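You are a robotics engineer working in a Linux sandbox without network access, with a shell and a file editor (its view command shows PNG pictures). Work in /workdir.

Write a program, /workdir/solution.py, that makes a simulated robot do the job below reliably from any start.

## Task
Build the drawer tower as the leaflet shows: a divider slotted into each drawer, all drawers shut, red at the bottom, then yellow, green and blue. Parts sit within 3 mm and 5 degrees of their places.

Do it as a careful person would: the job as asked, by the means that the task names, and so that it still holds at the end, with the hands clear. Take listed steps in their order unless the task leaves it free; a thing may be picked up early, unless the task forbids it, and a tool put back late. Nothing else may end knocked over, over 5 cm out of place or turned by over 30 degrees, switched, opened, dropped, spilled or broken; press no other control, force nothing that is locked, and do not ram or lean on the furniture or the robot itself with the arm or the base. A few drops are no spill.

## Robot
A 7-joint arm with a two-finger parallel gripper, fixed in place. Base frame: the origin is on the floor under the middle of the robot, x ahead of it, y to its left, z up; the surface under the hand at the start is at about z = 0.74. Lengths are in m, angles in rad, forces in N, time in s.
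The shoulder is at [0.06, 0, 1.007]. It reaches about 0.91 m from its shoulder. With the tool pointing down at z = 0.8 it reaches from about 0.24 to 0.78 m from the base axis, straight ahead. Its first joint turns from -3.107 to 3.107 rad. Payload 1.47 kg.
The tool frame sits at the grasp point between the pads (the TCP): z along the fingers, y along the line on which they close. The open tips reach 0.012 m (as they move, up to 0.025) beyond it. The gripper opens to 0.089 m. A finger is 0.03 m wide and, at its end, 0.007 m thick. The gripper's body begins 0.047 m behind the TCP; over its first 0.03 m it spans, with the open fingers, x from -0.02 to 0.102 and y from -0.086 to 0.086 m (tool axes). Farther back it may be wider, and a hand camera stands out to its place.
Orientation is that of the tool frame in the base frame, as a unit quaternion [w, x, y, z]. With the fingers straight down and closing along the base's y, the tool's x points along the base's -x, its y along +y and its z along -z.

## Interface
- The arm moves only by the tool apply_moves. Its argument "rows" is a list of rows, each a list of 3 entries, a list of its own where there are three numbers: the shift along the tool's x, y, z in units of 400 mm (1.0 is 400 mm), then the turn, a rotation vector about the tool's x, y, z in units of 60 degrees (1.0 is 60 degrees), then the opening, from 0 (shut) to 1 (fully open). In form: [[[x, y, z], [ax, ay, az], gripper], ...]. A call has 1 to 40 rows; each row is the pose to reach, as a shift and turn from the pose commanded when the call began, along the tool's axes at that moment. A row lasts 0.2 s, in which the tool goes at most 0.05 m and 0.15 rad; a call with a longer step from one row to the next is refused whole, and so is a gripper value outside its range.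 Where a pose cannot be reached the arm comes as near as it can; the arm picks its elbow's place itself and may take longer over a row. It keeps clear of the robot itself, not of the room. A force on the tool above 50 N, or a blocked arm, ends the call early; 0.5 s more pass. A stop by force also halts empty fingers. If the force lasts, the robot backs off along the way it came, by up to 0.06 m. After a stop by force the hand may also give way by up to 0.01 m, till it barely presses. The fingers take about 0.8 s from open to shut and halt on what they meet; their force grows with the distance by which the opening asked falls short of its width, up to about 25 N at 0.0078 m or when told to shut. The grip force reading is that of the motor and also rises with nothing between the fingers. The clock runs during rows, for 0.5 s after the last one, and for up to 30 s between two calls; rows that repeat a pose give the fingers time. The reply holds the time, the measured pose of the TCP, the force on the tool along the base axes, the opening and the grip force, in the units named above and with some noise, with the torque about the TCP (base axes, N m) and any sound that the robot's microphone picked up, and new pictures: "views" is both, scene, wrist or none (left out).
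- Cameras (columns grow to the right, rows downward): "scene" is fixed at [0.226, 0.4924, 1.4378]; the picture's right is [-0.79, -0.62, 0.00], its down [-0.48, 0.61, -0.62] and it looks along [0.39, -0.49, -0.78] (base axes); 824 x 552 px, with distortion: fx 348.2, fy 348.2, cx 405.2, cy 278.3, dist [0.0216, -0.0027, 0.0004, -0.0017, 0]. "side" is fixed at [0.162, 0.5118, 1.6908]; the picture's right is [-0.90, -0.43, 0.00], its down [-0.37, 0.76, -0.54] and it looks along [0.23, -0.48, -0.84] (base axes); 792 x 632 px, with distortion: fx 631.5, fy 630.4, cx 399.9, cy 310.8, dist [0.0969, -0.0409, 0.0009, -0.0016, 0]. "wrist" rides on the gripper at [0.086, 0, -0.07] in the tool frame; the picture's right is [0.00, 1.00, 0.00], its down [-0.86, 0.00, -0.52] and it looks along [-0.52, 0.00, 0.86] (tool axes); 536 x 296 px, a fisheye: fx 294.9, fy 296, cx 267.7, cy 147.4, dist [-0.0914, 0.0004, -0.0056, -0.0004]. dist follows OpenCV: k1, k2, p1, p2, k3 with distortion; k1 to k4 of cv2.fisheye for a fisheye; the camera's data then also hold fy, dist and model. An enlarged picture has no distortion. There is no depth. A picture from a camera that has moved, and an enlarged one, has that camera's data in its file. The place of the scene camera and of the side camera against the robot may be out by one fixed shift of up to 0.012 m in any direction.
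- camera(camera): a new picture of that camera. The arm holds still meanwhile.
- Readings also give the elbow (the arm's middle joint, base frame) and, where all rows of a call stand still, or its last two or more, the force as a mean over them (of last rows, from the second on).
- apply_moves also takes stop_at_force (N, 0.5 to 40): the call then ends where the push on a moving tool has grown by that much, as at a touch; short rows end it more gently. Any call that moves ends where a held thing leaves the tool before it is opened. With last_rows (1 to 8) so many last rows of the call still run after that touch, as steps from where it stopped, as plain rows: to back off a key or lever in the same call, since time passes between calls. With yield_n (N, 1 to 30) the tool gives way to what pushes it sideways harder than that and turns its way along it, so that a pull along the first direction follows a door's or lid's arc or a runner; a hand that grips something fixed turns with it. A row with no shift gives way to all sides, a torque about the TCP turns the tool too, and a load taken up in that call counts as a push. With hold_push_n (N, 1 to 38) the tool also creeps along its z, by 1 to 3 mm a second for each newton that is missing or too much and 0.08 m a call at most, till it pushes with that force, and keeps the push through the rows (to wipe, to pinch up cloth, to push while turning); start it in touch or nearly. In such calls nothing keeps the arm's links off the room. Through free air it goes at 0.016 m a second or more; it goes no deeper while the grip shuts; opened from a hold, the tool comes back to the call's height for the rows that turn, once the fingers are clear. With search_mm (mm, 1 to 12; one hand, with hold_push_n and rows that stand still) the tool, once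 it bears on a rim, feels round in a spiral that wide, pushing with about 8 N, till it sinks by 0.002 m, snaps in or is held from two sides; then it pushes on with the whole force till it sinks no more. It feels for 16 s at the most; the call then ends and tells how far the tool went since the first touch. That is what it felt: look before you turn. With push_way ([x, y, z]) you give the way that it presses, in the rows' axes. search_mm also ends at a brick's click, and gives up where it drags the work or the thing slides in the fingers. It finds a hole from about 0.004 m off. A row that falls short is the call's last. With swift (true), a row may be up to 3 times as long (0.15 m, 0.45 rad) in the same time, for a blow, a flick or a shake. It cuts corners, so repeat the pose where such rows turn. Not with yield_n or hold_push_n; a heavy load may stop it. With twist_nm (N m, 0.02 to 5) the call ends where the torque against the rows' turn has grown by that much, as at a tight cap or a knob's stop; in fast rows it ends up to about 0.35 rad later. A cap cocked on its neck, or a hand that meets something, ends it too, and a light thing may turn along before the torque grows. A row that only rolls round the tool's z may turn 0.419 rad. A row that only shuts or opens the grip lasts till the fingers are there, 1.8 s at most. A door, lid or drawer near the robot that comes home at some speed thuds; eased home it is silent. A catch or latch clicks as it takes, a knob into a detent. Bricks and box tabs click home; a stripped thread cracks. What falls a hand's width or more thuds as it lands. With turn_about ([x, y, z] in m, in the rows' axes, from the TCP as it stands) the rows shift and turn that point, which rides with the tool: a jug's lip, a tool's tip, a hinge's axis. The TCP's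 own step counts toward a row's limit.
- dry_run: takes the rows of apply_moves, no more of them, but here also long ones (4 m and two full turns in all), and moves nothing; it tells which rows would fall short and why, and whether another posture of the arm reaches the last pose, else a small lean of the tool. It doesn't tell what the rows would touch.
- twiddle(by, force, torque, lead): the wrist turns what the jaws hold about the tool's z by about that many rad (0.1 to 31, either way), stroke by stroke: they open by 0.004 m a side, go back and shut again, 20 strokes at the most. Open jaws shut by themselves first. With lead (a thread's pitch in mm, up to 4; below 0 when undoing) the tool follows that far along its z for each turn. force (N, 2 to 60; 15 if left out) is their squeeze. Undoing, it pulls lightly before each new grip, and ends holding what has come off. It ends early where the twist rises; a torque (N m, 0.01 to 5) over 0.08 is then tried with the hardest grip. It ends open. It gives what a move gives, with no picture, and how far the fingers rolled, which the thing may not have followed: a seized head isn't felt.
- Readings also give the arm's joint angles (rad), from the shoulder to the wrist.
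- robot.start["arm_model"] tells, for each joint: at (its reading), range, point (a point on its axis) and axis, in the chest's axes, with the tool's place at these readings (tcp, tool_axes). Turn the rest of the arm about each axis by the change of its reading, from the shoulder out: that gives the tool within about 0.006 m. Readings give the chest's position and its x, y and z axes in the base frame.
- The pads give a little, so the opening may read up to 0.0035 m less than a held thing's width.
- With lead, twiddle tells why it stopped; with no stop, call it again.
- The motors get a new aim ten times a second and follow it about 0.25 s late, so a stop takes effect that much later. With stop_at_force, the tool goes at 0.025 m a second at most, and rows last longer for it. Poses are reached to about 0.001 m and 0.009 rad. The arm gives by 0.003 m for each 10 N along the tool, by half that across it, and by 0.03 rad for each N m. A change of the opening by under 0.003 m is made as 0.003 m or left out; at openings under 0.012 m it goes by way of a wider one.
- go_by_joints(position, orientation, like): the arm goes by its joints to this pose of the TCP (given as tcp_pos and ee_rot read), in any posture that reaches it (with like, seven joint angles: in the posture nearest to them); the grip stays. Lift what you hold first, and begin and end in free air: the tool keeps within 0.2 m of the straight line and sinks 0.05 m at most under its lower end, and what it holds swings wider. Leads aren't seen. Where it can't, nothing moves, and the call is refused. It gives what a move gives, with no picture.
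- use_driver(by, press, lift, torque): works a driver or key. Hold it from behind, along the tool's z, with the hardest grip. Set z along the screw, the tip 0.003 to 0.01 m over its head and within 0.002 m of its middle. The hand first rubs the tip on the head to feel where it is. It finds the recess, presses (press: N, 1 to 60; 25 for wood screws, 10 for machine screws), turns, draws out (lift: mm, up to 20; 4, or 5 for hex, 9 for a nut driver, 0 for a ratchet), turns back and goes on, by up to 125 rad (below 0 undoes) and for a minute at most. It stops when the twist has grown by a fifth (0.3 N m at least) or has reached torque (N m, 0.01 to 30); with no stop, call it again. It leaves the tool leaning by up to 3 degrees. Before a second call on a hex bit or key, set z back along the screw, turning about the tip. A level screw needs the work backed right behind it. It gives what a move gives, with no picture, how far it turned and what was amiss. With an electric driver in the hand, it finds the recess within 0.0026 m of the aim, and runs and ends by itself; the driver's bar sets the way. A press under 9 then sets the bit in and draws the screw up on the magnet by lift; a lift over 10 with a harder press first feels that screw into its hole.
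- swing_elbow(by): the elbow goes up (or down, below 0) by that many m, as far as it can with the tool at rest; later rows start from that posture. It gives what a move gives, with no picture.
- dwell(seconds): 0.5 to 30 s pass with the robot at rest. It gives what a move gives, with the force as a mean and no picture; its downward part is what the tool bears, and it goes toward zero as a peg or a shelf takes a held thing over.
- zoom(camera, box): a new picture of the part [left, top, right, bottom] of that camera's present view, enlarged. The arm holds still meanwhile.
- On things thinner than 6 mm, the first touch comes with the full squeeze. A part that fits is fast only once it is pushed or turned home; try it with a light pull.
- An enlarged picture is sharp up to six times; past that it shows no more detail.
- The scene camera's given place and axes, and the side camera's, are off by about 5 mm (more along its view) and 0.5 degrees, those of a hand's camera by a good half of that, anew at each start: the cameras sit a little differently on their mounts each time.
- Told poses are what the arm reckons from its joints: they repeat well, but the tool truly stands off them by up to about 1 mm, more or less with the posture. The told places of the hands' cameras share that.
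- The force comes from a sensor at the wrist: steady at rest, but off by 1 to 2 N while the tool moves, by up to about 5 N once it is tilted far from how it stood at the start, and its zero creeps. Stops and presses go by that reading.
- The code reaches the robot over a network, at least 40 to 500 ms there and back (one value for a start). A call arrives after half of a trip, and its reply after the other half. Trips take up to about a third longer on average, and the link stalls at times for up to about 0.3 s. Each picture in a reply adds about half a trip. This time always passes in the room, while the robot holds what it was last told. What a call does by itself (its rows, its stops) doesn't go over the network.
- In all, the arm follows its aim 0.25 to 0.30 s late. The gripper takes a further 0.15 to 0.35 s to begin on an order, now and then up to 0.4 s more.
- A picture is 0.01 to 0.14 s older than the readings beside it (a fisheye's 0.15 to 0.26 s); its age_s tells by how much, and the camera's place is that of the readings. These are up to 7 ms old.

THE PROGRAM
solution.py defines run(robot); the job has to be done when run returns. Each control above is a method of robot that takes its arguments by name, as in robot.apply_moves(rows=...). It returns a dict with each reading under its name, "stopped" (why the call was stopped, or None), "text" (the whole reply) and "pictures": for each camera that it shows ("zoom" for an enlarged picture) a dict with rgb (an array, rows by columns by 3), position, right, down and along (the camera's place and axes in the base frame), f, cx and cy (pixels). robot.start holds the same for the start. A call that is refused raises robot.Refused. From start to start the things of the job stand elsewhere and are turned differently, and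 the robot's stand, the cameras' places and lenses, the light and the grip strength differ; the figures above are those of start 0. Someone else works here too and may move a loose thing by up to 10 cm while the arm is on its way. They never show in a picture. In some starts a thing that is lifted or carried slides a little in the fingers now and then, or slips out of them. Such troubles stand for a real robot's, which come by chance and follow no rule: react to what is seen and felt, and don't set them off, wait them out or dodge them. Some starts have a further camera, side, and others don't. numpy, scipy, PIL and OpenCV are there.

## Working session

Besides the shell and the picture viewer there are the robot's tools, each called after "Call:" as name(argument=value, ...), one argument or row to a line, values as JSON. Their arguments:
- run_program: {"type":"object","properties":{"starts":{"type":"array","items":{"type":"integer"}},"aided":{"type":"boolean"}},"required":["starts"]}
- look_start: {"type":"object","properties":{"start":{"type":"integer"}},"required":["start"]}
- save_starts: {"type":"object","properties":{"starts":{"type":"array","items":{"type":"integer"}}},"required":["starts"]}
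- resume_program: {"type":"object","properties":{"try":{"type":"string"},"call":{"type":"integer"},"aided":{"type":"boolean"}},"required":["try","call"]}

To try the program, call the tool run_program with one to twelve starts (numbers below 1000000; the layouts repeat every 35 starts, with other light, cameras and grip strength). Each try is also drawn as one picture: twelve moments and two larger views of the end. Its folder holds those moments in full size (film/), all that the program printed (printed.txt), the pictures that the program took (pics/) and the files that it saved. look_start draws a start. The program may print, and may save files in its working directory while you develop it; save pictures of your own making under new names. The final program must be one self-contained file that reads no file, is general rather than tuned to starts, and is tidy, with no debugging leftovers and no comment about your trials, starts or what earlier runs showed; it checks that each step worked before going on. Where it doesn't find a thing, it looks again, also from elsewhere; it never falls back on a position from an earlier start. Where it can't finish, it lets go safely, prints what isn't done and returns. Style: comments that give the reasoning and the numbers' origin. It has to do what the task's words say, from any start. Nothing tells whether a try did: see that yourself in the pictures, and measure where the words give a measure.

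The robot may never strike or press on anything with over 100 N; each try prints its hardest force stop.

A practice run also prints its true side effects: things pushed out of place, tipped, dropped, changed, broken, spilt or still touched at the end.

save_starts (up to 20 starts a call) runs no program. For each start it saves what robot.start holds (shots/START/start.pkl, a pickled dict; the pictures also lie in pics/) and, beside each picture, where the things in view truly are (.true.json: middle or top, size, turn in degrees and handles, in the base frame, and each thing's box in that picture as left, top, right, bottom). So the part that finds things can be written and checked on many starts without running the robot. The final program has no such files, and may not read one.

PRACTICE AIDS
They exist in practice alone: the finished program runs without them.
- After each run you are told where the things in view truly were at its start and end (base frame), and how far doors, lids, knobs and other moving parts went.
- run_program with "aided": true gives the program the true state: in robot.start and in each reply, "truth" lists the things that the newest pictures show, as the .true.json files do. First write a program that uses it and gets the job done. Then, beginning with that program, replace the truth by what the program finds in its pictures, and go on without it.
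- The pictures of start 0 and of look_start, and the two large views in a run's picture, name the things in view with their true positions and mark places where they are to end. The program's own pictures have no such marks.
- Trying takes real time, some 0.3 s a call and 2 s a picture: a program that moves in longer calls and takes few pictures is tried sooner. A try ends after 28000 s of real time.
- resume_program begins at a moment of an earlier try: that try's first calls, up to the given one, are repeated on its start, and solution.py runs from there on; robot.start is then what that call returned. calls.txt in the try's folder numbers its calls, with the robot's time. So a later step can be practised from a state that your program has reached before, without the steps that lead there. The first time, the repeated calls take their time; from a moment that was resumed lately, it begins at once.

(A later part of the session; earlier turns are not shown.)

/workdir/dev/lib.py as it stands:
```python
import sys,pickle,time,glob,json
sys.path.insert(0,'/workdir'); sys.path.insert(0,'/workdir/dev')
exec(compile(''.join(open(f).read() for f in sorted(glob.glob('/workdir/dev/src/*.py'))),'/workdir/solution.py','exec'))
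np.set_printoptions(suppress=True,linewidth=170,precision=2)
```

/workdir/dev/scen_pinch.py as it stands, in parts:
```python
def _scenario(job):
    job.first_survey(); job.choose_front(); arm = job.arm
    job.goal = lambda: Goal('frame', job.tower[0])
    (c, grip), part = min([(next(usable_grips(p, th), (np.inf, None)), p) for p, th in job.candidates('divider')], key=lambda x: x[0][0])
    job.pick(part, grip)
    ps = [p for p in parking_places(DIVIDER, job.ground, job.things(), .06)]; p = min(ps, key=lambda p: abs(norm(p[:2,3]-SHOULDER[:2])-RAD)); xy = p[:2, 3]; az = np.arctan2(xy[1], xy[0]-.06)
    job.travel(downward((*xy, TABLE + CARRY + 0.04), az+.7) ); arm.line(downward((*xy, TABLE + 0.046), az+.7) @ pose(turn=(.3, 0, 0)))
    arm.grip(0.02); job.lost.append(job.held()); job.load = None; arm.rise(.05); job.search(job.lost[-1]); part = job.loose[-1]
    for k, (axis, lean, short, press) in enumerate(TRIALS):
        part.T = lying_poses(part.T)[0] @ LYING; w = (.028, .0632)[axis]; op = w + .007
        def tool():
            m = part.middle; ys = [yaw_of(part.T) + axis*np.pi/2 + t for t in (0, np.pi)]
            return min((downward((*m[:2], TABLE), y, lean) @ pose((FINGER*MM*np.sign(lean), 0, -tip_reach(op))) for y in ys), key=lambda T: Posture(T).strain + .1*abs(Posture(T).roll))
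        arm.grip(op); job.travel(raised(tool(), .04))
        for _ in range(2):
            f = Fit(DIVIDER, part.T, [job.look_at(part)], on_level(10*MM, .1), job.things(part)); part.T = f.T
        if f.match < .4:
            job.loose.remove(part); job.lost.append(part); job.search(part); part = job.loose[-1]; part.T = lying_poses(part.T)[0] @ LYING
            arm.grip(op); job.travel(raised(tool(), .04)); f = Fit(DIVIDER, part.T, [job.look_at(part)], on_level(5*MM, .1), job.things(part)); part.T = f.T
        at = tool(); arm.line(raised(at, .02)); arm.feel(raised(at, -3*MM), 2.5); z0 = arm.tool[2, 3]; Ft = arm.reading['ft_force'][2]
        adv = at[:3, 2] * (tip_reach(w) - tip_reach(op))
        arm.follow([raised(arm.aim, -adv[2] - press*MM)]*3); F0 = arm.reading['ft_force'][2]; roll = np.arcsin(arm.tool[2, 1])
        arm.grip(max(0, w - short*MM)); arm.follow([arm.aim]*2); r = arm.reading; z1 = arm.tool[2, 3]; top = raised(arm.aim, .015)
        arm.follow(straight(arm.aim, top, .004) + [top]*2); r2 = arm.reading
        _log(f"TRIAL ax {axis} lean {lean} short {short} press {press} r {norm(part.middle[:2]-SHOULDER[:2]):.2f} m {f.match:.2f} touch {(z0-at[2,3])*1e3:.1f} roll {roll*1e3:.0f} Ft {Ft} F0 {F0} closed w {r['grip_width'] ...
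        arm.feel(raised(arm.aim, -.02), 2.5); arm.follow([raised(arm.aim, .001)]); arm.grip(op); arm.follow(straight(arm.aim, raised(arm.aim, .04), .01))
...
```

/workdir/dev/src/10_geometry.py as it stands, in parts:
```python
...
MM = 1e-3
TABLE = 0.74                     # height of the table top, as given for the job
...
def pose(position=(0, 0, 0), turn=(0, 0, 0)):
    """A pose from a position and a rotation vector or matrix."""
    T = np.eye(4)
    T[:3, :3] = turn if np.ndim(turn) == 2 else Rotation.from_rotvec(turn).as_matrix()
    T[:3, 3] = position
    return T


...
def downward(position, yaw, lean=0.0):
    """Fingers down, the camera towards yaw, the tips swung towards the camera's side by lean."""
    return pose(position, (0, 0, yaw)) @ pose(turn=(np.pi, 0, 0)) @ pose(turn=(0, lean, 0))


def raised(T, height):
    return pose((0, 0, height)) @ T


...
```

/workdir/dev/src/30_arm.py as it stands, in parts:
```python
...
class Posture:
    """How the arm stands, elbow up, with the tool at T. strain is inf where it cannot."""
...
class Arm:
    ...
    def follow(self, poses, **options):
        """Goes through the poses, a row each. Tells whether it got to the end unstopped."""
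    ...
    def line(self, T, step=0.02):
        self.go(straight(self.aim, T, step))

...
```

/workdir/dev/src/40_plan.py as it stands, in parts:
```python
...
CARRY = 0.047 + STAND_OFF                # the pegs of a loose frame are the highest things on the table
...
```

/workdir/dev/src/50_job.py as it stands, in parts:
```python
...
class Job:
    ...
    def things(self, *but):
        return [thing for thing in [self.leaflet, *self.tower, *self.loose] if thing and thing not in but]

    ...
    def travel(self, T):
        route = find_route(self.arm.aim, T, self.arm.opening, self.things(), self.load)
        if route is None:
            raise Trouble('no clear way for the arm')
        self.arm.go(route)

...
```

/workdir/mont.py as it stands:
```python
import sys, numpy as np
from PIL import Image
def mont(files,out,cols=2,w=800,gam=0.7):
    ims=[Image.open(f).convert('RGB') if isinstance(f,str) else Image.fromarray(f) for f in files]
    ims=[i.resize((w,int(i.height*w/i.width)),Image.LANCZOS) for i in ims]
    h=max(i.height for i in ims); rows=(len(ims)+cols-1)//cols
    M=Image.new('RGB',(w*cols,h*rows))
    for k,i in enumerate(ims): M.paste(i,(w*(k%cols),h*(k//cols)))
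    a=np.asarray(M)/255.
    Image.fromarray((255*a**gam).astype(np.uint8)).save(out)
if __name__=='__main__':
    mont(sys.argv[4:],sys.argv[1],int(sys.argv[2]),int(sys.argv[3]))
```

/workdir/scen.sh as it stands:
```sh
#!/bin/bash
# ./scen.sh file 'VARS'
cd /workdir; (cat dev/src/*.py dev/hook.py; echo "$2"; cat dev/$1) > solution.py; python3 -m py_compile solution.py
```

```bash
cd /workdir; grep -h TRIAL runs/020_start*/log.txt
```

```text
TRIAL ax 0 lean 0 short 2 press 1 r 0.56 m 0.70 touch 0.4 roll -1 Ft 0.6 F0 0.1 closed w 27.7 gf 4.2 F 2.4 dz 0.4 lifted w 27.7 gf 3.2 F 0.0
TRIAL ax 0 lean 0 short 4.5 press 1 r 0.56 m 0.70 touch 0.3 roll -1 Ft 0.7 F0 0.1 closed w 28.1 gf 10.5 F 2.9 dz 0.5 lifted w 28.1 gf 10.1 F -0.2
TRIAL ax 0 lean 0 short 10 press 1 r 0.56 m 0.69 touch 0.5 roll 0 Ft 0.5 F0 2.3 closed w 28.1 gf 23.6 F 3.7 dz 0.3 lifted w 28.1 gf 23.7 F -0.5
TRIAL ax 0 lean 0.35 short 2 press 1 r 0.56 m 0.60 touch 0.3 roll -1 Ft 0.6 F0 2.7 closed w 28.1 gf 3.1 F 3.6 dz 0.5 lifted w 28.1 gf 3.2 F 0.1
TRIAL ax 0 lean 0.35 short 4.5 press 1 r 0.56 m 0.60 touch 0.5 roll -1 Ft 0.4 F0 0.2 closed w 28.1 gf 10.3 F 2.5 dz 0.2 lifted w 28.1 gf 9.7 F -0.2
TRIAL ax 0 lean 0.35 short 10 press 1 r 0.56 m 0.58 touch 0.3 roll -1 Ft 0.5 F0 2.5 closed w 28.1 gf 24.8 F 3.0 dz 0.5 lifted w 28.1 gf 25.2 F -0.2
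TRIAL ax 0 lean 0 short 2 press 2.5 r 0.56 m 0.74 touch 0.4 roll 1 Ft 0.7 F0 3.6 closed w 27.7 gf 3.9 F 4.8 dz 0.4 lifted w 28.1 gf 4.1 F 0.0
TRIAL ax 0 lean 0 short 4.5 press 2.5 r 0.56 m 0.75 touch 0.5 roll 1 Ft 0.8 F0 3.7 closed w 28.1 gf 10.6 F 4.4 dz 0.5 lifted w 28.1 gf 10.2 F -0.2
TRIAL ax 0 lean 0 short 10 press 2.5 r 0.56 m 0.73 touch 0.4 roll -3 Ft 0.7 F0 4.1 closed w 28.1 gf 26.0 F 5.4 dz 0.5 lifted w 28.1 gf 25.6 F 0.1
TRIAL ax 0 lean 0.35 short 2 press 2.5 r 0.56 m 0.60 touch 0.3 roll -1 Ft 0.6 F0 4.1 closed w 28.1 gf 3.4 F 3.4 dz 0.4 lifted w 28.1 gf 2.9 F 0.3
TRIAL ax 0 lean 0.35 short 4.5 press 2.5 r 0.56 m 0.62 touch 0.3 roll 1 Ft 0.9 F0 3.9 closed w 28.1 gf 10.3 F 5.2 dz 0.4 lifted w 28.1 gf 10.0 F 0.3
TRIAL ax 0 lean 0.35 short 10 press 2.5 r 0.56 m 0.61 touch 0.3 roll 1 Ft 1.0 F0 4.3 closed w 28.1 gf 23.3 F 5.0 dz 0.5 lifted w 28.1 gf 23.7 F 0.0
TRIAL ax 0 lean 0 short 2 press 1 r 0.53 m 0.81 touch 0.3 roll -2 Ft 0.8 F0 0.3 closed w 28.1 gf 5.5 F 2.7 dz 0.5 lifted w 28.1 gf 5.5 F -0.2
TRIAL ax 0 lean 0 short 4.5 press 1 r 0.53 m 0.84 touch 0.3 roll 0 Ft 1.3 F0 0.6 closed w 28.1 gf 10.7 F 3.2 dz 0.5 lifted w 28.1 gf 10.8 F 0.0
TRIAL ax 0 lean 0 short 10 press 1 r 0.53 m 0.83 touch 0.2 roll 0 Ft 0.8 F0 0.1 closed w 28.1 gf 24.0 F 3.4 dz 0.5 lifted w 28.1 gf 24.2 F 0.2
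TRIAL ax 0 lean 0.35 short 2 press 1 r 0.53 m 0.75 touch 0.2 roll 0 Ft 1.0 F0 2.8 closed w 28.1 gf 6.9 F 3.9 dz 0.4 lifted w 28.1 gf 6.1 F 0.1
TRIAL ax 0 lean 0.35 short 4.5 press 1 r 0.53 m 0.75 touch 0.1 roll -1 Ft 1.0 F0 0.8 closed w 28.1 gf 12.9 F 3.2 dz 0.4 lifted w 28.1 gf 13.4 F 0.4
TRIAL ax 0 lean 0.35 short 10 press 1 r 0.53 m 0.75 touch 0.2 roll 0 Ft 0.9 F0 2.9 closed w 28.1 gf 25.0 F 3.5 dz 0.4 lifted w 28.1 gf 24.9 F 0.2
TRIAL ax 0 lean 0 short 2 press 2.5 r 0.53 m 0.82 touch 0.4 roll 0 Ft 0.7 F0 4.1 closed w 28.1 gf 6.3 F 5.4 dz 0.5 lifted w 28.1 gf 5.7 F 0.0
TRIAL ax 0 lean 0 short 4.5 press 2.5 r 0.52 m 0.82 touch 0.1 roll 0 Ft 0.7 F0 4.4 closed w 28.1 gf 12.6 F 4.4 dz 0.6 lifted w 28.1 gf 12.3 F 0.0
TRIAL ax 0 lean 0 short 10 press 2.5 r 0.52 m 0.83 touch -0.0 roll -1 Ft 0.5 F0 4.4 closed w 28.1 gf 26.1 F 6.2 dz 0.5 lifted w 28.1 gf 25.7 F -0.1
TRIAL ax 0 lean 0.35 short 2 press 2.5 r 0.52 m 0.72 touch 0.1 roll -2 Ft 0.7 F0 4.3 closed w 28.1 gf 5.2 F 4.1 dz 0.3 lifted w 28.1 gf 4.9 F 0.2
TRIAL ax 0 lean 0.35 short 4.5 press 2.5 r 0.52 m 0.73 touch -0.0 roll 1 Ft 1.0 F0 3.4 closed w 28.1 gf 11.0 F 5.5 dz 0.4 lifted w 28.1 gf 10.6 F 0.4
TRIAL ax 0 lean 0.35 short 10 press 2.5 r 0.52 m 0.73 touch 0.2 roll 1 Ft 0.3 F0 4.4 closed w 28.1 gf 24.3 F 5.8 dz 0.3 lifted w 28.1 gf 23.6 F -0.1
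```

```bash
cd /workdir; for s in 2 6 8; do echo == $s; grep -A14 '> reach_down' runs/019_start$s/log.txt | grep -v 'go/travel\|^--' | cut -c1-220 | head -70; done
```

```text
== 2
> reach_down divider  ('grip', array([ 0.1, 16.4,  2.7]), 0.0) cpu 90
  t=339 grip/_gi n=2 z=1.0594 err [ 0.  -0.1 -0.4  2.4 -0.4  6.2] F [-0.1, 0.5, 0.2] w 0.0709 j3 0.07 j6 1.15 j7 0.70  
    fit v[53] reach_down divider m=0.00 seen=0.00 f=869 d [ 0.  0.  0.  0. -0.  0.]
  t=350 go/line n=2 z=0.7973 err [ 0.6  1.1 -0.2  3.4  2.1  0.4] F [0.1, 0.2, 0.5] w 0.0709 j3 0.37 j6 0.98 j7 -1.17  
  t=353 feel/reach_down n=11 z=0.7584 err [ 0.7 -0.   2.5  1.7  1.1  0.4] F [-0.3, 0.1, 1.1] w 0.0709 j3 0.35 j6 0.91 j7 -1.16 stopped in row 11: the force on the tool changed by as much as was asked; the commanded po 
  t=354 reach_down/w n=1 z=0.7585 err [ 0.   0.  -0.3  1.7  1.1  0.4] F [-0.1, 0.1, 1.0] w 0.0709 j3 0.35 j6 0.91 j7 -1.16  
  t=355 grip/_gi n=2 z=0.7627 err [ 0.4  0.3  3.9 -0.2 -7.2  0.4] F [-0.6, 0.3, 5.5] w 0.0601 j3 0.35 j6 0.90 j7 -1.16  
  t=356 go/line n=9 z=0.7832 err [ -0.8   0.7 -52.6   3.4   2.1   0.4] F [0.2, 0.7, 0.1] w 0.0587 j3 0.36 j6 0.95 j7 -1.17 stopped in row 3: the held thing left the tool; the commanded pose is now the measured one 
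PRINT Setback: a move ended early: stopped in row 3: the held thing left the tool.
> regroup cpu 90
  t=358 go/line n=8 z=0.8433 err [0.  0.2 0.1 1.7 1.1 0.4] F [0.0, 0.3, 0.5] w 0.0587 j3 0.38 j6 1.06 j7 -1.19  
> set_down cpu 90
  t=364 feel/set_down n=21 z=0.7636 err [-0.3  0.2  2.4  1.7  1.1  0.4] F [0.3, 0.3, 0.9] w 0.0587 j3 0.34 j6 0.91 j7 -1.17 stopped in row 21: the force on the tool changed by as much as was asked; the commanded po 
  t=365 grip/_gi n=2 z=0.7635 err [ 0.  -0.1 -0.1  1.7  1.1  0.4] F [0.2, 0.2, 0.2] w 0.0698 j3 0.34 j6 0.91 j7 -1.17  
> reach_down divider  ('grip', array([-0. , 16.6,  3.6]), 0.0) cpu 121
  t=463 grip/_gi n=2 z=1.0599 err [ 0.6  0.  -0.1  1.6  1.1  0.5] F [0.2, 0.7, 0.2] w 0.0698 j3 -0.01 j6 1.16 j7 0.75  
    fit v[68] reach_down divider m=0.00 seen=0.00 f=862 d [ 0. -0.  0. -0. -0. -0.]
  t=471 go/line n=2 z=0.7969 err [-0.3  1.4 -0.9  3.4  2.1 -2.2] F [0.3, 0.5, 0.6] w 0.0698 j3 0.20 j6 0.96 j7 -1.26  
  t=474 feel/reach_down n=11 z=0.7587 err [-0.4  0.2  2.5  1.7  1.1 -2.2] F [-0.2, 0.7, 1.6] w 0.0698 j3 0.19 j6 0.89 j7 -1.25 stopped in row 11: the force on the tool changed by as much as was asked; the commanded po 
  t=475 reach_down/w n=1 z=0.7587 err [ 0.1  0.  -0.4  1.7  1.1 -2.2] F [0.0, 0.5, 1.2] w 0.0698 j3 0.19 j6 0.89 j7 -1.25  
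  t=477 grip/_gi n=2 z=0.7626 err [ 1.5 -0.4  3.5 -1.9 -8.3 -2.2] F [-0.5, 0.4, 5.2] w 0.0601 j3 0.19 j6 0.89 j7 -1.25  
  t=478 go/line n=9 z=0.7838 err [  0.4  -0.9 -52.3   1.7   1.1  -2.2] F [0.1, 0.4, 0.4] w 0.0587 j3 0.19 j6 0.93 j7 -1.26 stopped in row 3: the held thing left the tool; the commanded pose is now the measured one 
PRINT Setback: a move ended early: stopped in row 3: the held thing left the tool.
> regroup cpu 121
  t=480 go/line n=8 z=0.8442 err [-0.4  0.4  0.4  1.7  1.1 -2.2] F [0.3, 0.5, 0.4] w 0.0587 j3 0.21 j6 1.06 j7 -1.27  
> set_down cpu 121
  t=485 feel/set_down n=21 z=0.7633 err [-0.2  0.5  2.4  1.7  1.1 -2.2] F [0.2, 0.1, 1.2] w 0.0587 j3 0.19 j6 0.90 j7 -1.26 stopped in row 21: the force on the tool changed by as much as was asked; the commanded po 
  t=487 grip/_gi n=2 z=0.7633 err [ 0.   0.   0.   1.7  1.1 -2.2] F [0.2, 0.4, 0.4] w 0.0698 j3 0.19 j6 0.90 j7 -1.26  
> reach_down divider  ('grip', array([-0. , 16.7,  4. ]), 0.0) cpu 150
  t=581 grip/_gi n=2 z=1.0597 err [-0.3 -0.1 -0.2  4.4  1.3 -2.2] F [0.0, 0.8, 0.5] w 0.0698 j3 0.06 j6 1.15 j7 0.71  
    fit v[83] reach_down divider m=0.68 seen=0.49 f=927 d [-0.3 -0.1  0.7  0.  -3.6 -0.4]
  t=588 go/line n=2 z=0.7976 err [-1.   0.  -0.4  4.5  0.4 -0.6] F [0.4, 0.5, 0.7] w 0.0698 j3 0.18 j6 0.96 j7 1.87  
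  t=591 feel/reach_down n=11 z=0.7587 err [ 0.7  0.1  2.3  4.5  0.4 -0.6] F [0.1, 0.8, 1.5] w 0.0698 j3 0.16 j6 0.90 j7 1.87 stopped in row 11: the force on the tool changed by as much as was asked; the commanded po 
  t=592 reach_down/w n=1 z=0.7587 err [ 0.   0.  -0.4  4.5  0.4 -0.6] F [0.3, 0.8, 1.2] w 0.0698 j3 0.16 j6 0.90 j7 1.87  
  t=593 grip/_gi n=2 z=0.7626 err [ 1.1 -0.5  3.5  0.9 -8.9 -0.6] F [-0.6, 0.8, 5.7] w 0.0605 j3 0.16 j6 0.89 j7 1.87  
  t=594 go/line n=9 z=0.7838 err [ -0.4  -0.2 -52.3   2.8  -0.6  -0.6] F [0.0, 0.6, 0.6] w 0.0587 j3 0.16 j6 0.94 j7 1.86 stopped in row 3: the held thing left the tool; the commanded pose is now the measured one 
PRINT Setback: a move ended early: stopped in row 3: the held thing left the tool.
> regroup cpu 150
  t=595 grip/_gi n=2 z=0.7836 err [ 0.   0.2 -0.2  4.5  0.4 -0.6] F [0.0, 0.6, 0.4] w 0.0587 j3 0.16 j6 0.94 j7 1.86  
  t=597 go/line n=8 z=0.8437 err [-0.6 -0.1 -0.1  4.5  0.4 -0.6] F [0.2, 0.9, 0.6] w 0.0587 j3 0.16 j6 1.06 j7 1.85  
> search divider cpu 150
  t=599 grip/_gi n=2 z=0.8436 err [-0.4 -0.2 -0.2  4.5  0.4 -0.6] F [0.2, 0.9, 0.6] w 0.0889 j3 0.16 j6 1.06 j7 1.85  
> reach_down divider  ('grip', array([ 0.1, 16.3,  2.5]), 0.0) cpu 180
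  t=687 grip/_gi n=2 z=1.0584 err [-0.1  0.1 -1.1  4.1 -2.5 -0.7] F [0.2, 0.7, 0.3] w 0.0698 j3 0.10 j6 1.15 j7 0.69  
    fit v[98] reach_down divider m=0.00 seen=0.00 f=873 d [0. 0. 0. 0. 0. 0.]
  t=697 go/line n=2 z=0.7981 err [ 0.6  1.   0.4  4.5  0.5 -2.7] F [0.2, 1.0, 0.5] w 0.0698 j3 0.40 j6 1.00 j7 -1.17  
  t=700 feel/reach_down n=11 z=0.7587 err [ 0.7  0.4  2.6  4.5  0.5 -2.7] F [0.5, 0.7, 1.2] w 0.0698 j3 0.38 j6 0.93 j7 -1.16 stopped in row 11: the force on the tool changed by as much as was asked; the commanded po 
  t=701 reach_down/w n=1 z=0.7587 err [ 0.   0.  -0.4  4.5  0.5 -2.7] F [0.7, 0.6, 0.8] w 0.0698 j3 0.38 j6 0.93 j7 -1.16  
  t=703 grip/_gi n=2 z=0.7628 err [ 1.4 -0.2  3.7  2.6 -7.8 -2.7] F [-0.5, 0.8, 4.8] w 0.0605 j3 0.38 j6 0.93 j7 -1.16  
  t=704 go/line n=9 z=0.7829 err [ -0.9  -0.7 -53.2   2.8  -0.6  -2.7] F [0.2, 0.5, 0.3] w 0.0587 j3 0.39 j6 0.97 j7 -1.17 stopped in row 3: the held thing left the tool; the commanded pose is now the measured one 
PRINT Setback: a move ended early: stopped in row 3: the held thing left the tool.
  t=705 grip/_gi n=2 z=0.7828 err [ 0.   0.  -0.1  4.5  0.5 -2.7] F [0.4, 0.9, 0.3] w 0.0587 j3 0.39 j6 0.97 j7 -1.17  
  t=707 go/line n=7 z=0.8433 err [ 0.1  0.   0.4  4.4  0.5 -1. ] F [0.3, 0.7, 0.3] w 0.0587 j3 0.41 j6 1.09 j7 -1.19  
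PRINT Not built in: divider, frame, yellow drawer, divider, frame, green drawer, divider, frame, blue drawer, divider, cover.
END 3 clock 711.6 cpu 181
== 6
> reach_down divider  ('grip', array([-0. , 18.9, 20.8]), 0.0) cpu 280
  t=1220 grip/_gi n=2 z=1.0594 err [-0.4  0.2 -0.4 -1.7 -3.8  0.9] F [0.0, -0.8, 0.3] w 0.0347 j3 0.11 j6 1.15 j7 0.69  
    fit v[184] reach_down divider m=0.53 seen=0.61 f=976 d [-1.5 -0.1  0.3  0.  -2.8 -1. ]
  t=1226 go/line n=2 z=0.8066 err [-0.1 -0.6  0.  -1.9  0.7 -0.5] F [-0.2, -1.1, 0.3] w 0.0347 j3 0.28 j6 0.89 j7 0.53  
  t=1229 feel/reach_down n=11 z=0.7670 err [ 0.  -0.3  3.   0.  -0.  -0.5] F [0.2, -1.2, 0.9] w 0.0347 j3 0.26 j6 0.82 j7 0.54 stopped in row 11: the force on the tool changed by as much as was asked; the commanded po 
  t=1230 reach_down/w n=1 z=0.7670 err [ 0.1  0.   0.5  0.  -0.  -0.5] F [-0.7, -1.1, 2.3] w 0.0347 j3 0.26 j6 0.81 j7 0.54  
  t=1232 grip/_gi n=2 z=0.7698 err [ 0.7 -0.3  3.3 -1.2  2.5 -0.5] F [-0.5, -1.1, 1.8] w 0.0215 j3 0.26 j6 0.82 j7 0.54 stopped in row 2: the held thing left the tool; the commanded pose is now the measured one 
  t=1233 grip/_gi n=2 z=0.7697 err [ 0.   0.  -0.1 -1.2  2.5 -0.5] F [-0.1, -1.1, 0.3] w 0.0343 j3 0.26 j6 0.82 j7 0.54  
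PRINT Setback: the fingers did not close on the fallen divider.
  t=1234 grip/_gi n=2 z=0.7698 err [ 0.1  0.   0.  -1.2  2.5 -0.5] F [-0.3, -1.4, 0.0] w 0.0343 j3 0.26 j6 0.82 j7 0.54  
  t=1236 go/line n=8 z=0.8293 err [ 0.6  0.5 -0.5  0.  -0.  -0.5] F [-0.2, -1.2, -0.2] w 0.0343 j3 0.27 j6 0.94 j7 0.52  
PRINT Not built in: divider, frame, yellow drawer, divider, frame, green drawer, divider, frame, blue drawer, divider, cover.
END 3 clock 1241.0 cpu 280
== 8
> reach_down divider  ('grip', array([ 0.1, 22. , 14.5]), 0.0) cpu 120
  t=656 grip/_gi n=2 z=1.0605 err [ 0.4 -0.3  0.4 -4.6 -0.6 -2.4] F [0.6, 0.2, -1.0] w 0.0347 j3 0.11 j6 1.15 j7 0.69  
    fit v[95] reach_down divider m=0.77 seen=0.58 f=1066 d [ 0.3  0.  -0.4  0.   2.4  0.1]
  t=666 go/line n=2 z=0.8172 err [ 0.3 -0.6  1.3 -1.3  1.6 -3.3] F [0.1, 0.3, 0.0] w 0.0347 j3 0.35 j6 1.03 j7 -1.97  
  t=670 feel/reach_down n=11 z=0.7773 err [ 0.8  0.2  3.9 -1.3  1.6 -3.3] F [0.2, 0.1, 0.7] w 0.0347 j3 0.34 j6 0.96 j7 -1.96 stopped in row 11: the force on the tool changed by as much as was asked; the commanded po 
  t=671 reach_down/w n=1 z=0.7774 err [ 0.   0.1  0.6 -1.3  1.6 -3.3] F [0.1, 0.0, 0.4] w 0.0347 j3 0.34 j6 0.96 j7 -1.96  
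  t=672 grip/_gi n=2 z=0.7795 err [ 0.5 -0.8  2.7 -4.7 -3.8 -0.5] F [0.0, 0.3, 3.8] w 0.0261 j3 0.34 j6 0.96 j7 -1.96  
  t=674 go/line n=9 z=0.8014 err [ -0.5  -0.2 -52.4  -2.8   0.3  -0.5] F [0.1, -0.1, -0.4] w 0.0242 j3 0.35 j6 1.00 j7 -1.97 stopped in row 3: the held thing left the tool; the commanded pose is now the measured one 
PRINT Setback: a move ended early: stopped in row 3: the held thing left the tool.
> regroup cpu 121
  t=675 grip/_gi n=2 z=0.8011 err [ 0.1 -0.1 -0.3 -2.8  0.3 -0.5] F [0.1, 0.1, -0.3] w 0.0242 j3 0.35 j6 1.00 j7 -1.97  
  t=677 go/line n=7 z=0.8616 err [ 0.6  0.5  0.2 -2.8  0.3 -0.5] F [0.0, -0.2, -0.5] w 0.0242 j3 0.36 j6 1.12 j7 -1.98  
> search divider cpu 121
  t=679 grip/_gi n=2 z=0.8613 err [ 0.2  0.1 -0.2 -2.8  0.3 -0.5] F [0.3, 0.0, -0.3] w 0.0885 j3 0.36 j6 1.12 j7 -1.98  
> reach_down divider  ('grip', array([ -0. , -22. ,  14.5]), 0.0) cpu 145
  t=774 grip/_gi n=2 z=1.0611 err [-0.2  0.   0.7 -1.7 -3.8  0.9] F [0.6, 0.3, -1.1] w 0.0343 j3 -0.13 j6 1.18 j7 0.82  
    fit v[110] reach_down divider m=0.74 seen=0.58 f=1074 d [ 0.4  0.   0.4 -0.  -2.8  0.1]
  t=780 go/line n=2 z=0.8172 err [ 0.4 -1.1  1.4 -0.  -0.  -1.3] F [0.3, -0.2, -0.4] w 0.0343 j3 -0.17 j6 1.02 j7 0.94  
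  t=783 feel/reach_down n=11 z=0.7774 err [ 0.  -0.3  4.1 -0.  -0.  -0.1] F [0.1, 0.3, 0.7] w 0.0343 j3 -0.16 j6 0.94 j7 0.93 stopped in row 11: the force on the tool changed by as much as was asked; the commanded po 
  t=784 reach_down/w n=1 z=0.7774 err [ 0.1 -0.1  0.5 -2.8  0.3 -0.1] F [0.0, -0.2, 1.6] w 0.0347 j3 -0.16 j6 0.94 j7 0.93  
  t=786 grip/_gi n=2 z=0.7792 err [ 0.3 -0.6  2.3 -1.6 -1.3 -1.3] F [-0.9, 0.2, 4.1] w 0.0261 j3 -0.16 j6 0.94 j7 0.93  
  t=787 go/line n=9 z=0.7986 err [ -0.3  -0.  -55.3  -0.   -0.   -1.3] F [0.2, -0.2, -0.2] w 0.0238 j3 -0.17 j6 0.98 j7 0.93 stopped in row 3: the held thing left the tool; the commanded pose is now the measured one 
PRINT Setback: a move ended early: stopped in row 3: the held thing left the tool.
> regroup cpu 145
  t=788 grip/_gi n=2 z=0.7987 err [ 0.1 -0.1  0.1 -0.  -0.  -0.1] F [0.5, -0.2, -0.5] w 0.0238 j3 -0.17 j6 0.98 j7 0.93  
  t=791 go/line n=7 z=0.8582 err [-0.2 -0.1 -0.4 -0.  -0.  -1.3] F [0.0, -0.2, -0.4] w 0.0238 j3 -0.18 j6 1.10 j7 0.94  
> search divider cpu 146
  t=793 grip/_gi n=2 z=0.8587 err [-0.2  0.1  0.2 -0.  -0.  -1.3] F [0.4, -0.2, -0.3] w 0.0889 j3 -0.18 j6 1.10 j7 0.94  
> reach_down divider  ('grip', array([ 0. , 22. , 14.6]), 0.0) cpu 169
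  t=880 grip/_gi n=2 z=1.0603 err [ 0.1  0.2  0.2  2.1 -1.7  0.8] F [0.4, 0.5, -1.6] w 0.0351 j3 -0.08 j6 1.17 j7 0.79  
    fit v[125] reach_down divider m=0.74 seen=0.58 f=1060 d [ 0.3  0.  -0.3  0.   2.   0.1]
  t=890 go/line n=2 z=0.8156 err [-1.  -0.1 -0.2  1.6  1.3 -5.8] F [0.2, 0.2, -0.4] w 0.0351 j3 0.08 j6 1.02 j7 -2.10  
  t=893 feel/reach_down n=11 z=0.7771 err [0.2 0.4 3.8 0.  0.  4.2] F [0.2, -0.1, -0.1] w 0.0351 j3 0.08 j6 0.94 j7 -2.10 stopped in row 11: the force on the tool changed by as much as was asked; the commanded po 
  t=894 reach_down/w n=1 z=0.7771 err [-0.1  0.   0.5  0.3  2.8  4.2] F [0.3, -0.1, -0.2] w 0.0351 j3 0.08 j6 0.94 j7 -2.10  
  t=896 grip/_gi n=2 z=0.7799 err [ 0.7 -1.2  3.3 -1.6 -1.3  4.2] F [0.0, 0.4, 4.1] w 0.0242 j3 0.08 j6 0.94 j7 -2.10  
  t=898 grip/_gi n=2 z=0.7802 err [ 0.6 -1.2  3.6  0.3  2.8  1.4] F [0.3, 0.1, -0.3] w 0.0355 j3 0.08 j6 0.95 j7 -2.10  
PRINT Setback: the fingers did not close on the fallen divider.
> regroup cpu 169
  t=899 grip/_gi n=2 z=0.7802 err [ 0.6 -1.2  3.6  0.3  2.8  1.4] F [0.1, 0.4, -0.4] w 0.0355 j3 0.08 j6 0.95 j7 -2.10  
  t=901 go/line n=7 z=0.8364 err [-0.2 -0.3 -0.2  0.3  2.8  4.2] F [0.2, 0.0, -0.7] w 0.0355 j3 0.08 j6 1.06 j7 -2.10  
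> search divider cpu 169
  t=903 grip/_gi n=2 z=0.8363 err [-0.1 -0.3 -0.2  0.3  2.8  1.4] F [0.3, 0.0, -0.3] w 0.0889 j3 0.08 j6 1.06 j7 -2.10  
> reach_down divider  ('grip', array([  0. , -16. ,  15.6]), 0.0) cpu 193
  t=998 grip/_gi n=2 z=1.0597 err [-0.3  0.1 -0.2 -2.1  0.1  1.9] F [0.1, 0.5, -1.0] w 0.0698 j3 0.05 j6 1.15 j7 0.72  
    fit v[140] reach_down divider m=0.59 seen=0.67 f=907 d [-0.   0.1  0.6 -0.   1.2 -0.1]
  t=1006 go/line n=2 z=0.8099 err [ 0.3 -0.  -0.  -1.4  6.2  1.4] F [-0.1, 0.2, -0.2] w 0.0698 j3 0.01 j6 1.01 j7 2.58  
  t=1010 feel/reach_down n=11 z=0.7715 err [ 0.3 -0.3  3.2 -1.4  6.2  1.4] F [-0.1, 0.6, 0.4] w 0.0698 j3 -0.00 j6 0.94 j7 2.57 stopped in row 11: the force on the tool changed by as much as was asked; the commanded po 
  t=1011 reach_down/w n=1 z=0.7716 err [ 0.  -0.1 -0.3 -1.4  6.2  1.4] F [0.1, 0.4, 0.0] w 0.0698 j3 -0.00 j6 0.94 j7 2.57  
  t=1012 grip/_gi n=2 z=0.7756 err [ 1.1 -0.9  3.7 -6.   0.6 -2.6] F [0.9, 0.9, 3.9] w 0.0605 j3 -0.01 j6 0.93 j7 2.58  
  t=1014 go/line n=9 z=0.7942 err [ -0.5   0.  -54.7   0.2   2.   -4.6] F [0.0, 0.3, -0.1] w 0.0589 j3 -0.01 j6 0.98 j7 2.57 stopped in row 3: the held thing left the tool; the commanded pose is now the measured one 
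PRINT Setback: a move ended early: stopped in row 3: the held thing left the tool.
  t=1015 grip/_gi n=2 z=0.7941 err [ 0.  -0.1 -0.1  0.2  2.  -4.6] F [0.1, 0.4, -0.5] w 0.0589 j3 -0.01 j6 0.98 j7 2.57  
  t=1017 go/line n=8 z=0.8544 err [ 0.1  0.   0.2  0.2  2.  -4.6] F [0.3, 0.2, -0.5] w 0.0589 j3 -0.02 j6 1.10 j7 2.57  
PRINT Not built in: divider, frame, green drawer, divider, frame, blue drawer, divider, cover.
END 6 clock 1027.3 cpu 193
```

```bash
cd /workdir/dev; python3 ov.py 019_start8 95 110 125 140; cd ..; ./scen.sh scen_pinch.py "RAD=.6; TRIALS=[(1,l,s,p) for p in (1,2.5) for l in (0,.35) for s in (2,4.5,10)]"
```

```text
(no output)
```

View /workdir/m1.png

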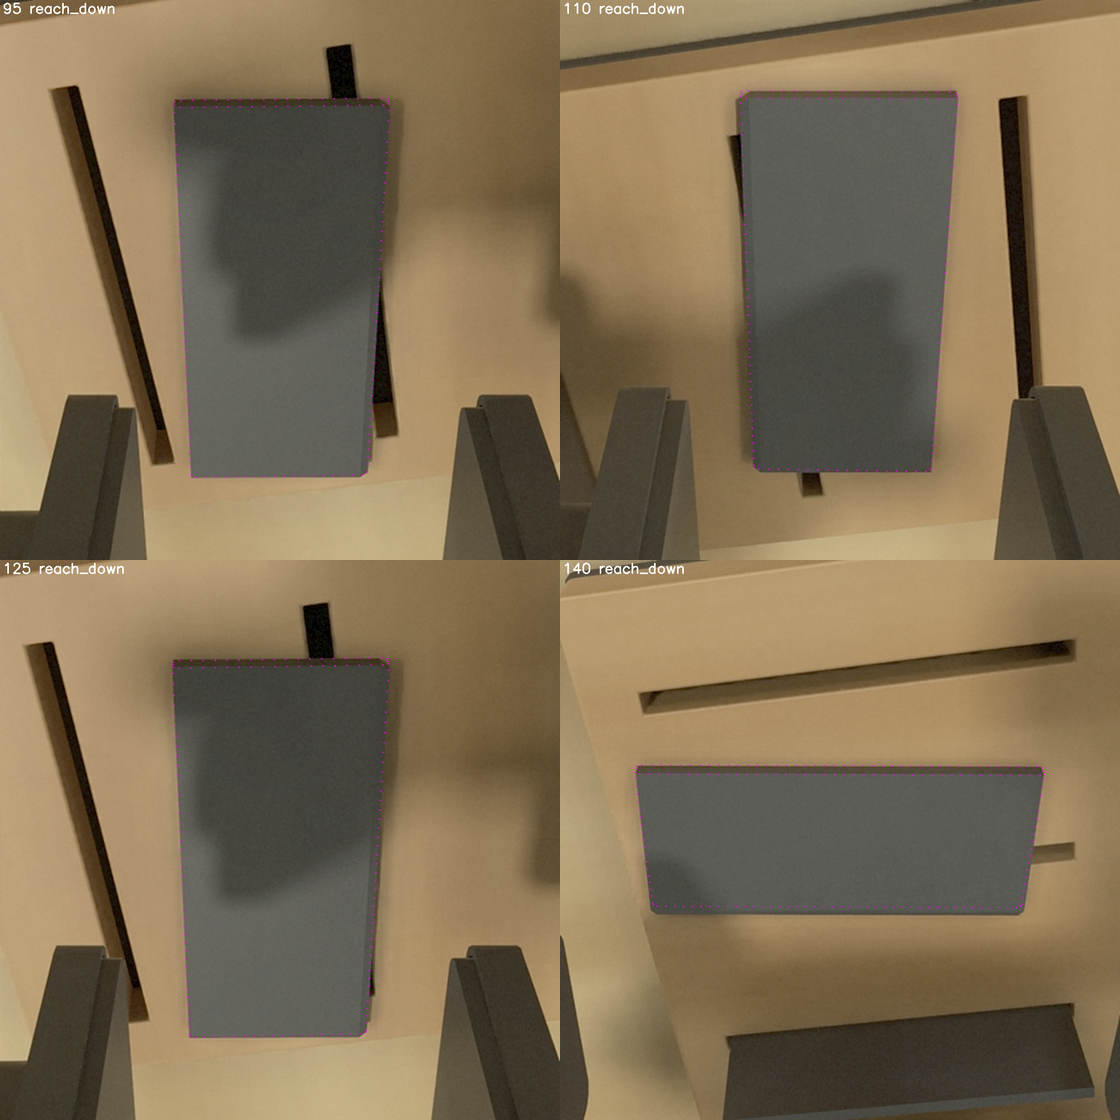

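Call:
run_program(
  starts=[2,6],
  aided=true,
)

```text
start 2: the program ran to its end; ended at 377 s after 225 calls; force stops 0; side effects: none; picture: runs/021_start2/film.png
truly, at the start (base frame, m): weighted foot plate middle [0.705, -0.071, 0.749], turned -116.0 degrees; tier frame middle [0.478, 0.067, 0.763], turned -58.0 degrees; red stacking drawer middle [0.712, -0.38, 0.757], turned 164.0 degrees; black divider middle [0.474, -0.455, 0.758], turned -90.0 degrees; tier frame middle [0.678, 0.07, 0.763], turned -95.0 degrees; yellow stacking drawer middle [0.504, -0.185, 0.757], turned -108.0 degrees; black divider middle [0.51, -0.455, 0.758], turned -90.0 degrees; tier frame middle [0.546, 0.299, 0.763], turned -92.0 degrees; green stacking drawer middle [0.714, -0.219, 0.757], turned -98.0 degrees; black divider middle [0.546, -0.455, 0.758], turned -90.0 degrees; tier frame middle [0.733, 0.212, 0.763], turned 93.0 degrees; blue stacking drawer middle [0.527, -0.321, 0.757], turned -79.0 degrees; black divider middle [0.582, -0.455, 0.758], turned -90.0 degrees; tower top cover middle [0.732, -0.553, 0.754], turned 125.0 degrees
truly, at the end (base frame, m): weighted foot plate middle [0.705, -0.071, 0.749], turned -116.0 degrees; tier frame middle [0.478, 0.067, 0.763], turned -58.0 degrees; red stacking drawer middle [0.712, -0.38, 0.757], turned 164.0 degrees; black divider middle [0.474, -0.455, 0.758], turned -90.0 degrees; tier frame middle [0.678, 0.07, 0.763], turned -95.0 degrees; yellow stacking drawer middle [0.504, -0.185, 0.757], turned -108.0 degrees; black divider middle [0.51, -0.455, 0.758], turned -90.0 degrees; tier frame middle [0.546, 0.299, 0.763], turned -92.0 degrees; green stacking drawer middle [0.714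, -0.219, 0.757], turned -98.0 degrees; black divider middle [0.591, 0.195, 0.741], turned -120.0 degrees; tier frame middle [0.733, 0.212, 0.763], turned 93.0 degrees; blue stacking drawer middle [0.527, -0.321, 0.757], turned -79.0 degrees; black divider middle [0.582, -0.455, 0.758], turned -90.0 degrees; tower top cover middle [0.732, -0.553, 0.754], turned 125.0 degrees
truly, parts that move: door lever turns from 0 (shut) to 40 (open) degrees: -0 at the start, -0 to -0 on the way, -0 at the end

start 6: the program ran to its end; ended at 381 s after 224 calls; force stops 0; side effects: none; picture: runs/021_start6/film.png
truly, at the start (base frame, m): weighted foot plate middle [0.639, -0.017, 0.749], turned 63.0 degrees; tier frame middle [0.471, 0.061, 0.763], turned -104.0 degrees; red stacking drawer middle [0.627, -0.286, 0.757], turned -82.0 degrees; black divider middle [0.426, -0.432, 0.758], turned -73.0 degrees; tier frame middle [0.652, 0.14, 0.763], turned 7.0 degrees; yellow stacking drawer middle [0.461, -0.112, 0.757], turned -102.0 degrees; black divider middle [0.461, -0.422, 0.758], turned -73.0 degrees; tier frame middle [0.475, 0.325, 0.763], turned 96.0 degrees; green stacking drawer middle [0.656, -0.16, 0.757], turned -83.0 degrees; black divider middle [0.495, -0.411, 0.758], turned -73.0 degrees; tier frame middle [0.663, 0.328, 0.763], turned 155.0 degrees; blue stacking drawer middle [0.45, -0.237, 0.757], turned 90.0 degrees; black divider middle [0.53, -0.401, 0.758], turned -73.0 degrees; tower top cover middle [0.716, -0.444, 0.754], turned 141.0 degrees; divider block middle [0.478, -0.417, 0.746], turned -73.0 degrees
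truly, at the end (base frame, m): weighted foot plate middle [0.639, -0.017, 0.749], turned 63.0 degrees; tier frame middle [0.471, 0.061, 0.763], turned -104.0 degrees; red stacking drawer middle [0.627, -0.286, 0.757], turned -82.0 degrees; black divider middle [0.427, -0.432, 0.758], turned -73.0 degrees; tier frame middle [0.652, 0.14, 0.763], turned 7.0 degrees; yellow stacking drawer middle [0.461, -0.112, 0.757], turned -102.0 degrees; black divider middle [0.461, -0.422, 0.758], turned -73.0 degrees; tier frame middle [0.475, 0.325, 0.763], turned 96.0 degrees; green stacking drawer middle [0.656, -0.16, 0.757], turned -83.0 degrees; black divider middle [0.495, -0.411, 0.758], turned -73.0 degrees; tier frame middle [0.663, 0.328, 0.763], turned 155.0 degrees; blue stacking drawer middle [0.45, -0.237, 0.757], turned 90.0 degrees; black divider middle [0.541, 0.229, 0.741], turned -115.0 degrees; tower top cover middle [0.716, -0.444, 0.754], turned 141.0 degrees; drawer tower leaflet middle [0.901, -0.038, 0.873], turned -90.0 degrees
truly, parts that move: door lever turns from 0 (shut) to 40 (open) degrees: -0 at the start, -0 to -0 on the way, -0 at the end
```

```bash
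cd /workdir; grep -h TRIAL runs/021_start*/log.txt
```

```text
TRIAL ax 1 lean 0 short 2 press 1 r 0.56 m 0.78 touch 0.3 roll -1 Ft 0.5 F0 0.3 closed w 63.4 gf 4.5 F 2.5 dz 2.1 lifted w 63.4 gf 4.8 F -0.2
TRIAL ax 1 lean 0 short 4.5 press 1 r 0.56 m 0.77 touch 0.4 roll 1 Ft 0.6 F0 0.5 closed w 63.4 gf 9.8 F 3.0 dz 2.0 lifted w 63.4 gf 9.7 F -0.3
TRIAL ax 1 lean 0 short 10 press 1 r 0.56 m 0.77 touch 0.5 roll 1 Ft 0.7 F0 0.6 closed w 63.4 gf 24.3 F 3.2 dz 2.1 lifted w 63.4 gf 24.0 F 0.1
TRIAL ax 1 lean 0.35 short 2 press 1 r 0.56 m 0.72 touch 0.0 roll -2 Ft 0.4 F0 -0.1 closed w 63.4 gf 4.6 F 2.9 dz 2.1 lifted w 63.4 gf 4.5 F -0.5
TRIAL ax 1 lean 0.35 short 4.5 press 1 r 0.56 m 0.72 touch -0.1 roll -2 Ft 0.3 F0 0.1 closed w 63.4 gf 10.0 F 3.2 dz 2.2 lifted w 63.4 gf 10.4 F -0.6
TRIAL ax 1 lean 0.35 short 10 press 1 r 0.56 m 0.72 touch 0.1 roll -1 Ft 0.4 F0 0.2 closed w 63.4 gf 24.4 F 3.1 dz 2.2 lifted w 63.4 gf 24.2 F -0.2
TRIAL ax 1 lean 0 short 2 press 2.5 r 0.56 m 0.75 touch 0.6 roll 1 Ft 0.9 F0 2.3 closed w 63.4 gf 3.0 F 5.5 dz 1.7 lifted w 63.4 gf 2.9 F 0.1
TRIAL ax 1 lean 0 short 4.5 press 2.5 r 0.56 m 0.76 touch 0.2 roll -1 Ft 0.7 F0 2.6 closed w 63.4 gf 10.5 F 6.8 dz 1.9 lifted w 63.4 gf 9.4 F 0.1
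TRIAL ax 1 lean 0 short 10 press 2.5 r 0.56 m 0.77 touch 0.3 roll 0 Ft 1.0 F0 2.9 closed w 63.4 gf 24.9 F 6.5 dz 2.3 lifted w 63.4 gf 24.7 F 0.3
TRIAL ax 1 lean 0.35 short 2 press 2.5 r 0.56 m 0.73 touch 0.1 roll -1 Ft 0.6 F0 2.2 closed w 63.4 gf 5.0 F 7.2 dz 1.7 lifted w 63.4 gf 4.1 F 0.0
TRIAL ax 1 lean 0.35 short 4.5 press 2.5 r 0.56 m 0.71 touch 0.1 roll -1 Ft 0.9 F0 2.8 closed w 63.4 gf 10.6 F 7.4 dz 1.7 lifted w 63.4 gf 9.2 F 0.1
TRIAL ax 1 lean 0.35 short 10 press 2.5 r 0.57 m 0.72 touch 0.0 roll -0 Ft 0.4 F0 2.6 closed w 63.4 gf 24.6 F 6.2 dz 2.0 lifted w 63.4 gf 23.4 F 0.0
TRIAL ax 1 lean 0 short 2 press 1 r 0.53 m 0.85 touch 0.3 roll 1 Ft 0.5 F0 0.6 closed w 63.2 gf 5.2 F 3.5 dz 1.7 lifted w 63.2 gf 4.3 F -0.3
TRIAL ax 1 lean 0 short 4.5 press 1 r 0.53 m 0.84 touch 0.2 roll 1 Ft 1.0 F0 0.5 closed w 63.2 gf 13.5 F 2.8 dz 2.2 lifted w 63.2 gf 12.7 F 0.0
TRIAL ax 1 lean 0 short 10 press 1 r 0.53 m 0.85 touch 0.3 roll -2 Ft 0.6 F0 0.9 closed w 63.2 gf 24.2 F 3.9 dz 2.1 lifted w 63.2 gf 24.0 F -0.1
TRIAL ax 1 lean 0.35 short 2 press 1 r 0.53 m 0.81 touch 0.1 roll 1 Ft 1.0 F0 0.5 closed w 63.2 gf 4.4 F 3.8 dz 2.0 lifted w 63.2 gf 4.1 F 0.4
TRIAL ax 1 lean 0.35 short 4.5 press 1 r 0.53 m 0.82 touch -0.1 roll 1 Ft 0.7 F0 0.4 closed w 63.2 gf 13.4 F 3.5 dz 1.7 lifted w 63.2 gf 12.7 F 0.2
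TRIAL ax 1 lean 0.35 short 10 press 1 r 0.53 m 0.80 touch 0.0 roll 1 Ft 0.8 F0 0.8 closed w 63.2 gf 24.1 F 3.9 dz 2.2 lifted w 63.2 gf 23.8 F 0.0
TRIAL ax 1 lean 0 short 2 press 2.5 r 0.53 m 0.84 touch 0.2 roll 2 Ft 0.5 F0 2.5 closed w 63.2 gf 5.4 F 6.6 dz 1.8 lifted w 63.2 gf 4.5 F 0.0
TRIAL ax 1 lean 0 short 4.5 press 2.5 r 0.53 m 0.84 touch -0.0 roll 2 Ft 0.7 F0 2.9 closed w 63.2 gf 15.4 F 6.9 dz 1.8 lifted w 63.2 gf 13.6 F 0.4
TRIAL ax 1 lean 0 short 10 press 2.5 r 0.53 m 0.84 touch 0.2 roll 2 Ft 0.8 F0 2.8 closed w 63.2 gf 25.2 F 6.0 dz 2.0 lifted w 63.2 gf 25.1 F 0.4
TRIAL ax 1 lean 0.35 short 2 press 2.5 r 0.53 m 0.82 touch 0.2 roll 1 Ft 0.9 F0 2.8 closed w 63.2 gf 5.5 F 7.0 dz 1.6 lifted w 63.2 gf 4.6 F 0.4
TRIAL ax 1 lean 0.35 short 4.5 press 2.5 r 0.53 m 0.79 touch 0.0 roll 1 Ft 1.1 F0 3.1 closed w 63.2 gf 13.6 F 7.3 dz 1.8 lifted w 63.2 gf 12.0 F 0.4
TRIAL ax 1 lean 0.35 short 10 press 2.5 r 0.53 m 0.81 touch 0.1 roll 1 Ft 0.8 F0 2.7 closed w 63.2 gf 25.2 F 6.8 dz 2.0 lifted w 63.2 gf 25.0 F 0.6
```

```bash
cd /workdir; python3 - <<'EOF'
s=open('dev/scen_pinch.py').read()
s=s.replace("job.ground, job.things(), .06)","job.ground, job.things(), .045)")
s=s.replace("job.travel(downward((*xy, TABLE + CARRY + 0.04), az+.7) ); arm.line(downward((*xy, TABLE + 0.046), az+.7) @ pose(turn=(.3, 0, 0)))",
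"job.travel(downward((*xy, TABLE + CARRY + 0.02), az+.9) ); arm.line(min((downward((*xy, TABLE + 0.046), az+.9) @ pose(turn=(t, 0, 0)) for t in (.2, -.2)), key=lambda T: Posture(T).strain))")
s=s.replace("arm.follow([raised(arm.aim, -adv[2] - press*MM)]*3)","arm.follow([raised(arm.aim, -adv[2] - press*MM)])")
open('dev/scen_pinch.py','w').write(s)
EOF
./scen.sh scen_pinch.py "RAD=.69; TRIALS=[(a,0,s,p) for p in (1,3) for a in (0,1) for s in (2,4.5,10)]"; grep -n "search divider" -A0 runs/019_start2/log.txt | head -3; grep -B3 -A3 "> reach_down" runs/019_start2/log.txt | cut -c1-200 | head -12
```

```text
140:> search divider cpu 59
--
180:> search divider cpu 90
  M [ 2.   2.  -0.2 -2.6  3.7 -3.4] [('leaflet', [983.6, -160.0], -96.7), ('plate', [703.4, -70.0], -115.8), ('frame', [704.0, -69.4], -116.0), ('red drawer', [693.0, -63.8], -115.8), ('divider', [687
> stand_up divider  cpu 84
> lay_out divider  cpu 84
> reach_down divider  ('grip', array([ 0.1, 16.4,  2.7]), 0.0) cpu 90
  t=339 grip/_gi n=2 z=1.0594 err [ 0.  -0.1 -0.4  2.4 -0.4  6.2] F [-0.1, 0.5, 0.2] w 0.0709 j3 0.07 j6 1.15 j7 0.70  
  t=348 go/travel n=35 z=0.7973 err [ 0.6  1.1 -0.2  3.4  2.1  0.4] F [0.1, 0.2, 0.4] w 0.0709 j3 0.37 j6 0.98 j7 -1.17  
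    fit v[53] reach_down divider m=0.00 seen=0.00 f=869 d [ 0.  0.  0.  0. -0.  0.]
--
  M [ 2.   2.  -0.2 -2.6  3.7 -3.4] [('leaflet', [983.6, -160.0], -96.7), ('plate', [703.4, -70.0], -115.8), ('frame', [704.0, -69.4], -116.0), ('red drawer', [693.0, -63.8], -115.8), ('divider', [690
> stand_up divider  cpu 115
> lay_out divider  cpu 115
> reach_down divider  ('grip', array([-0. , 16.6,  3.6]), 0.0) cpu 121
```

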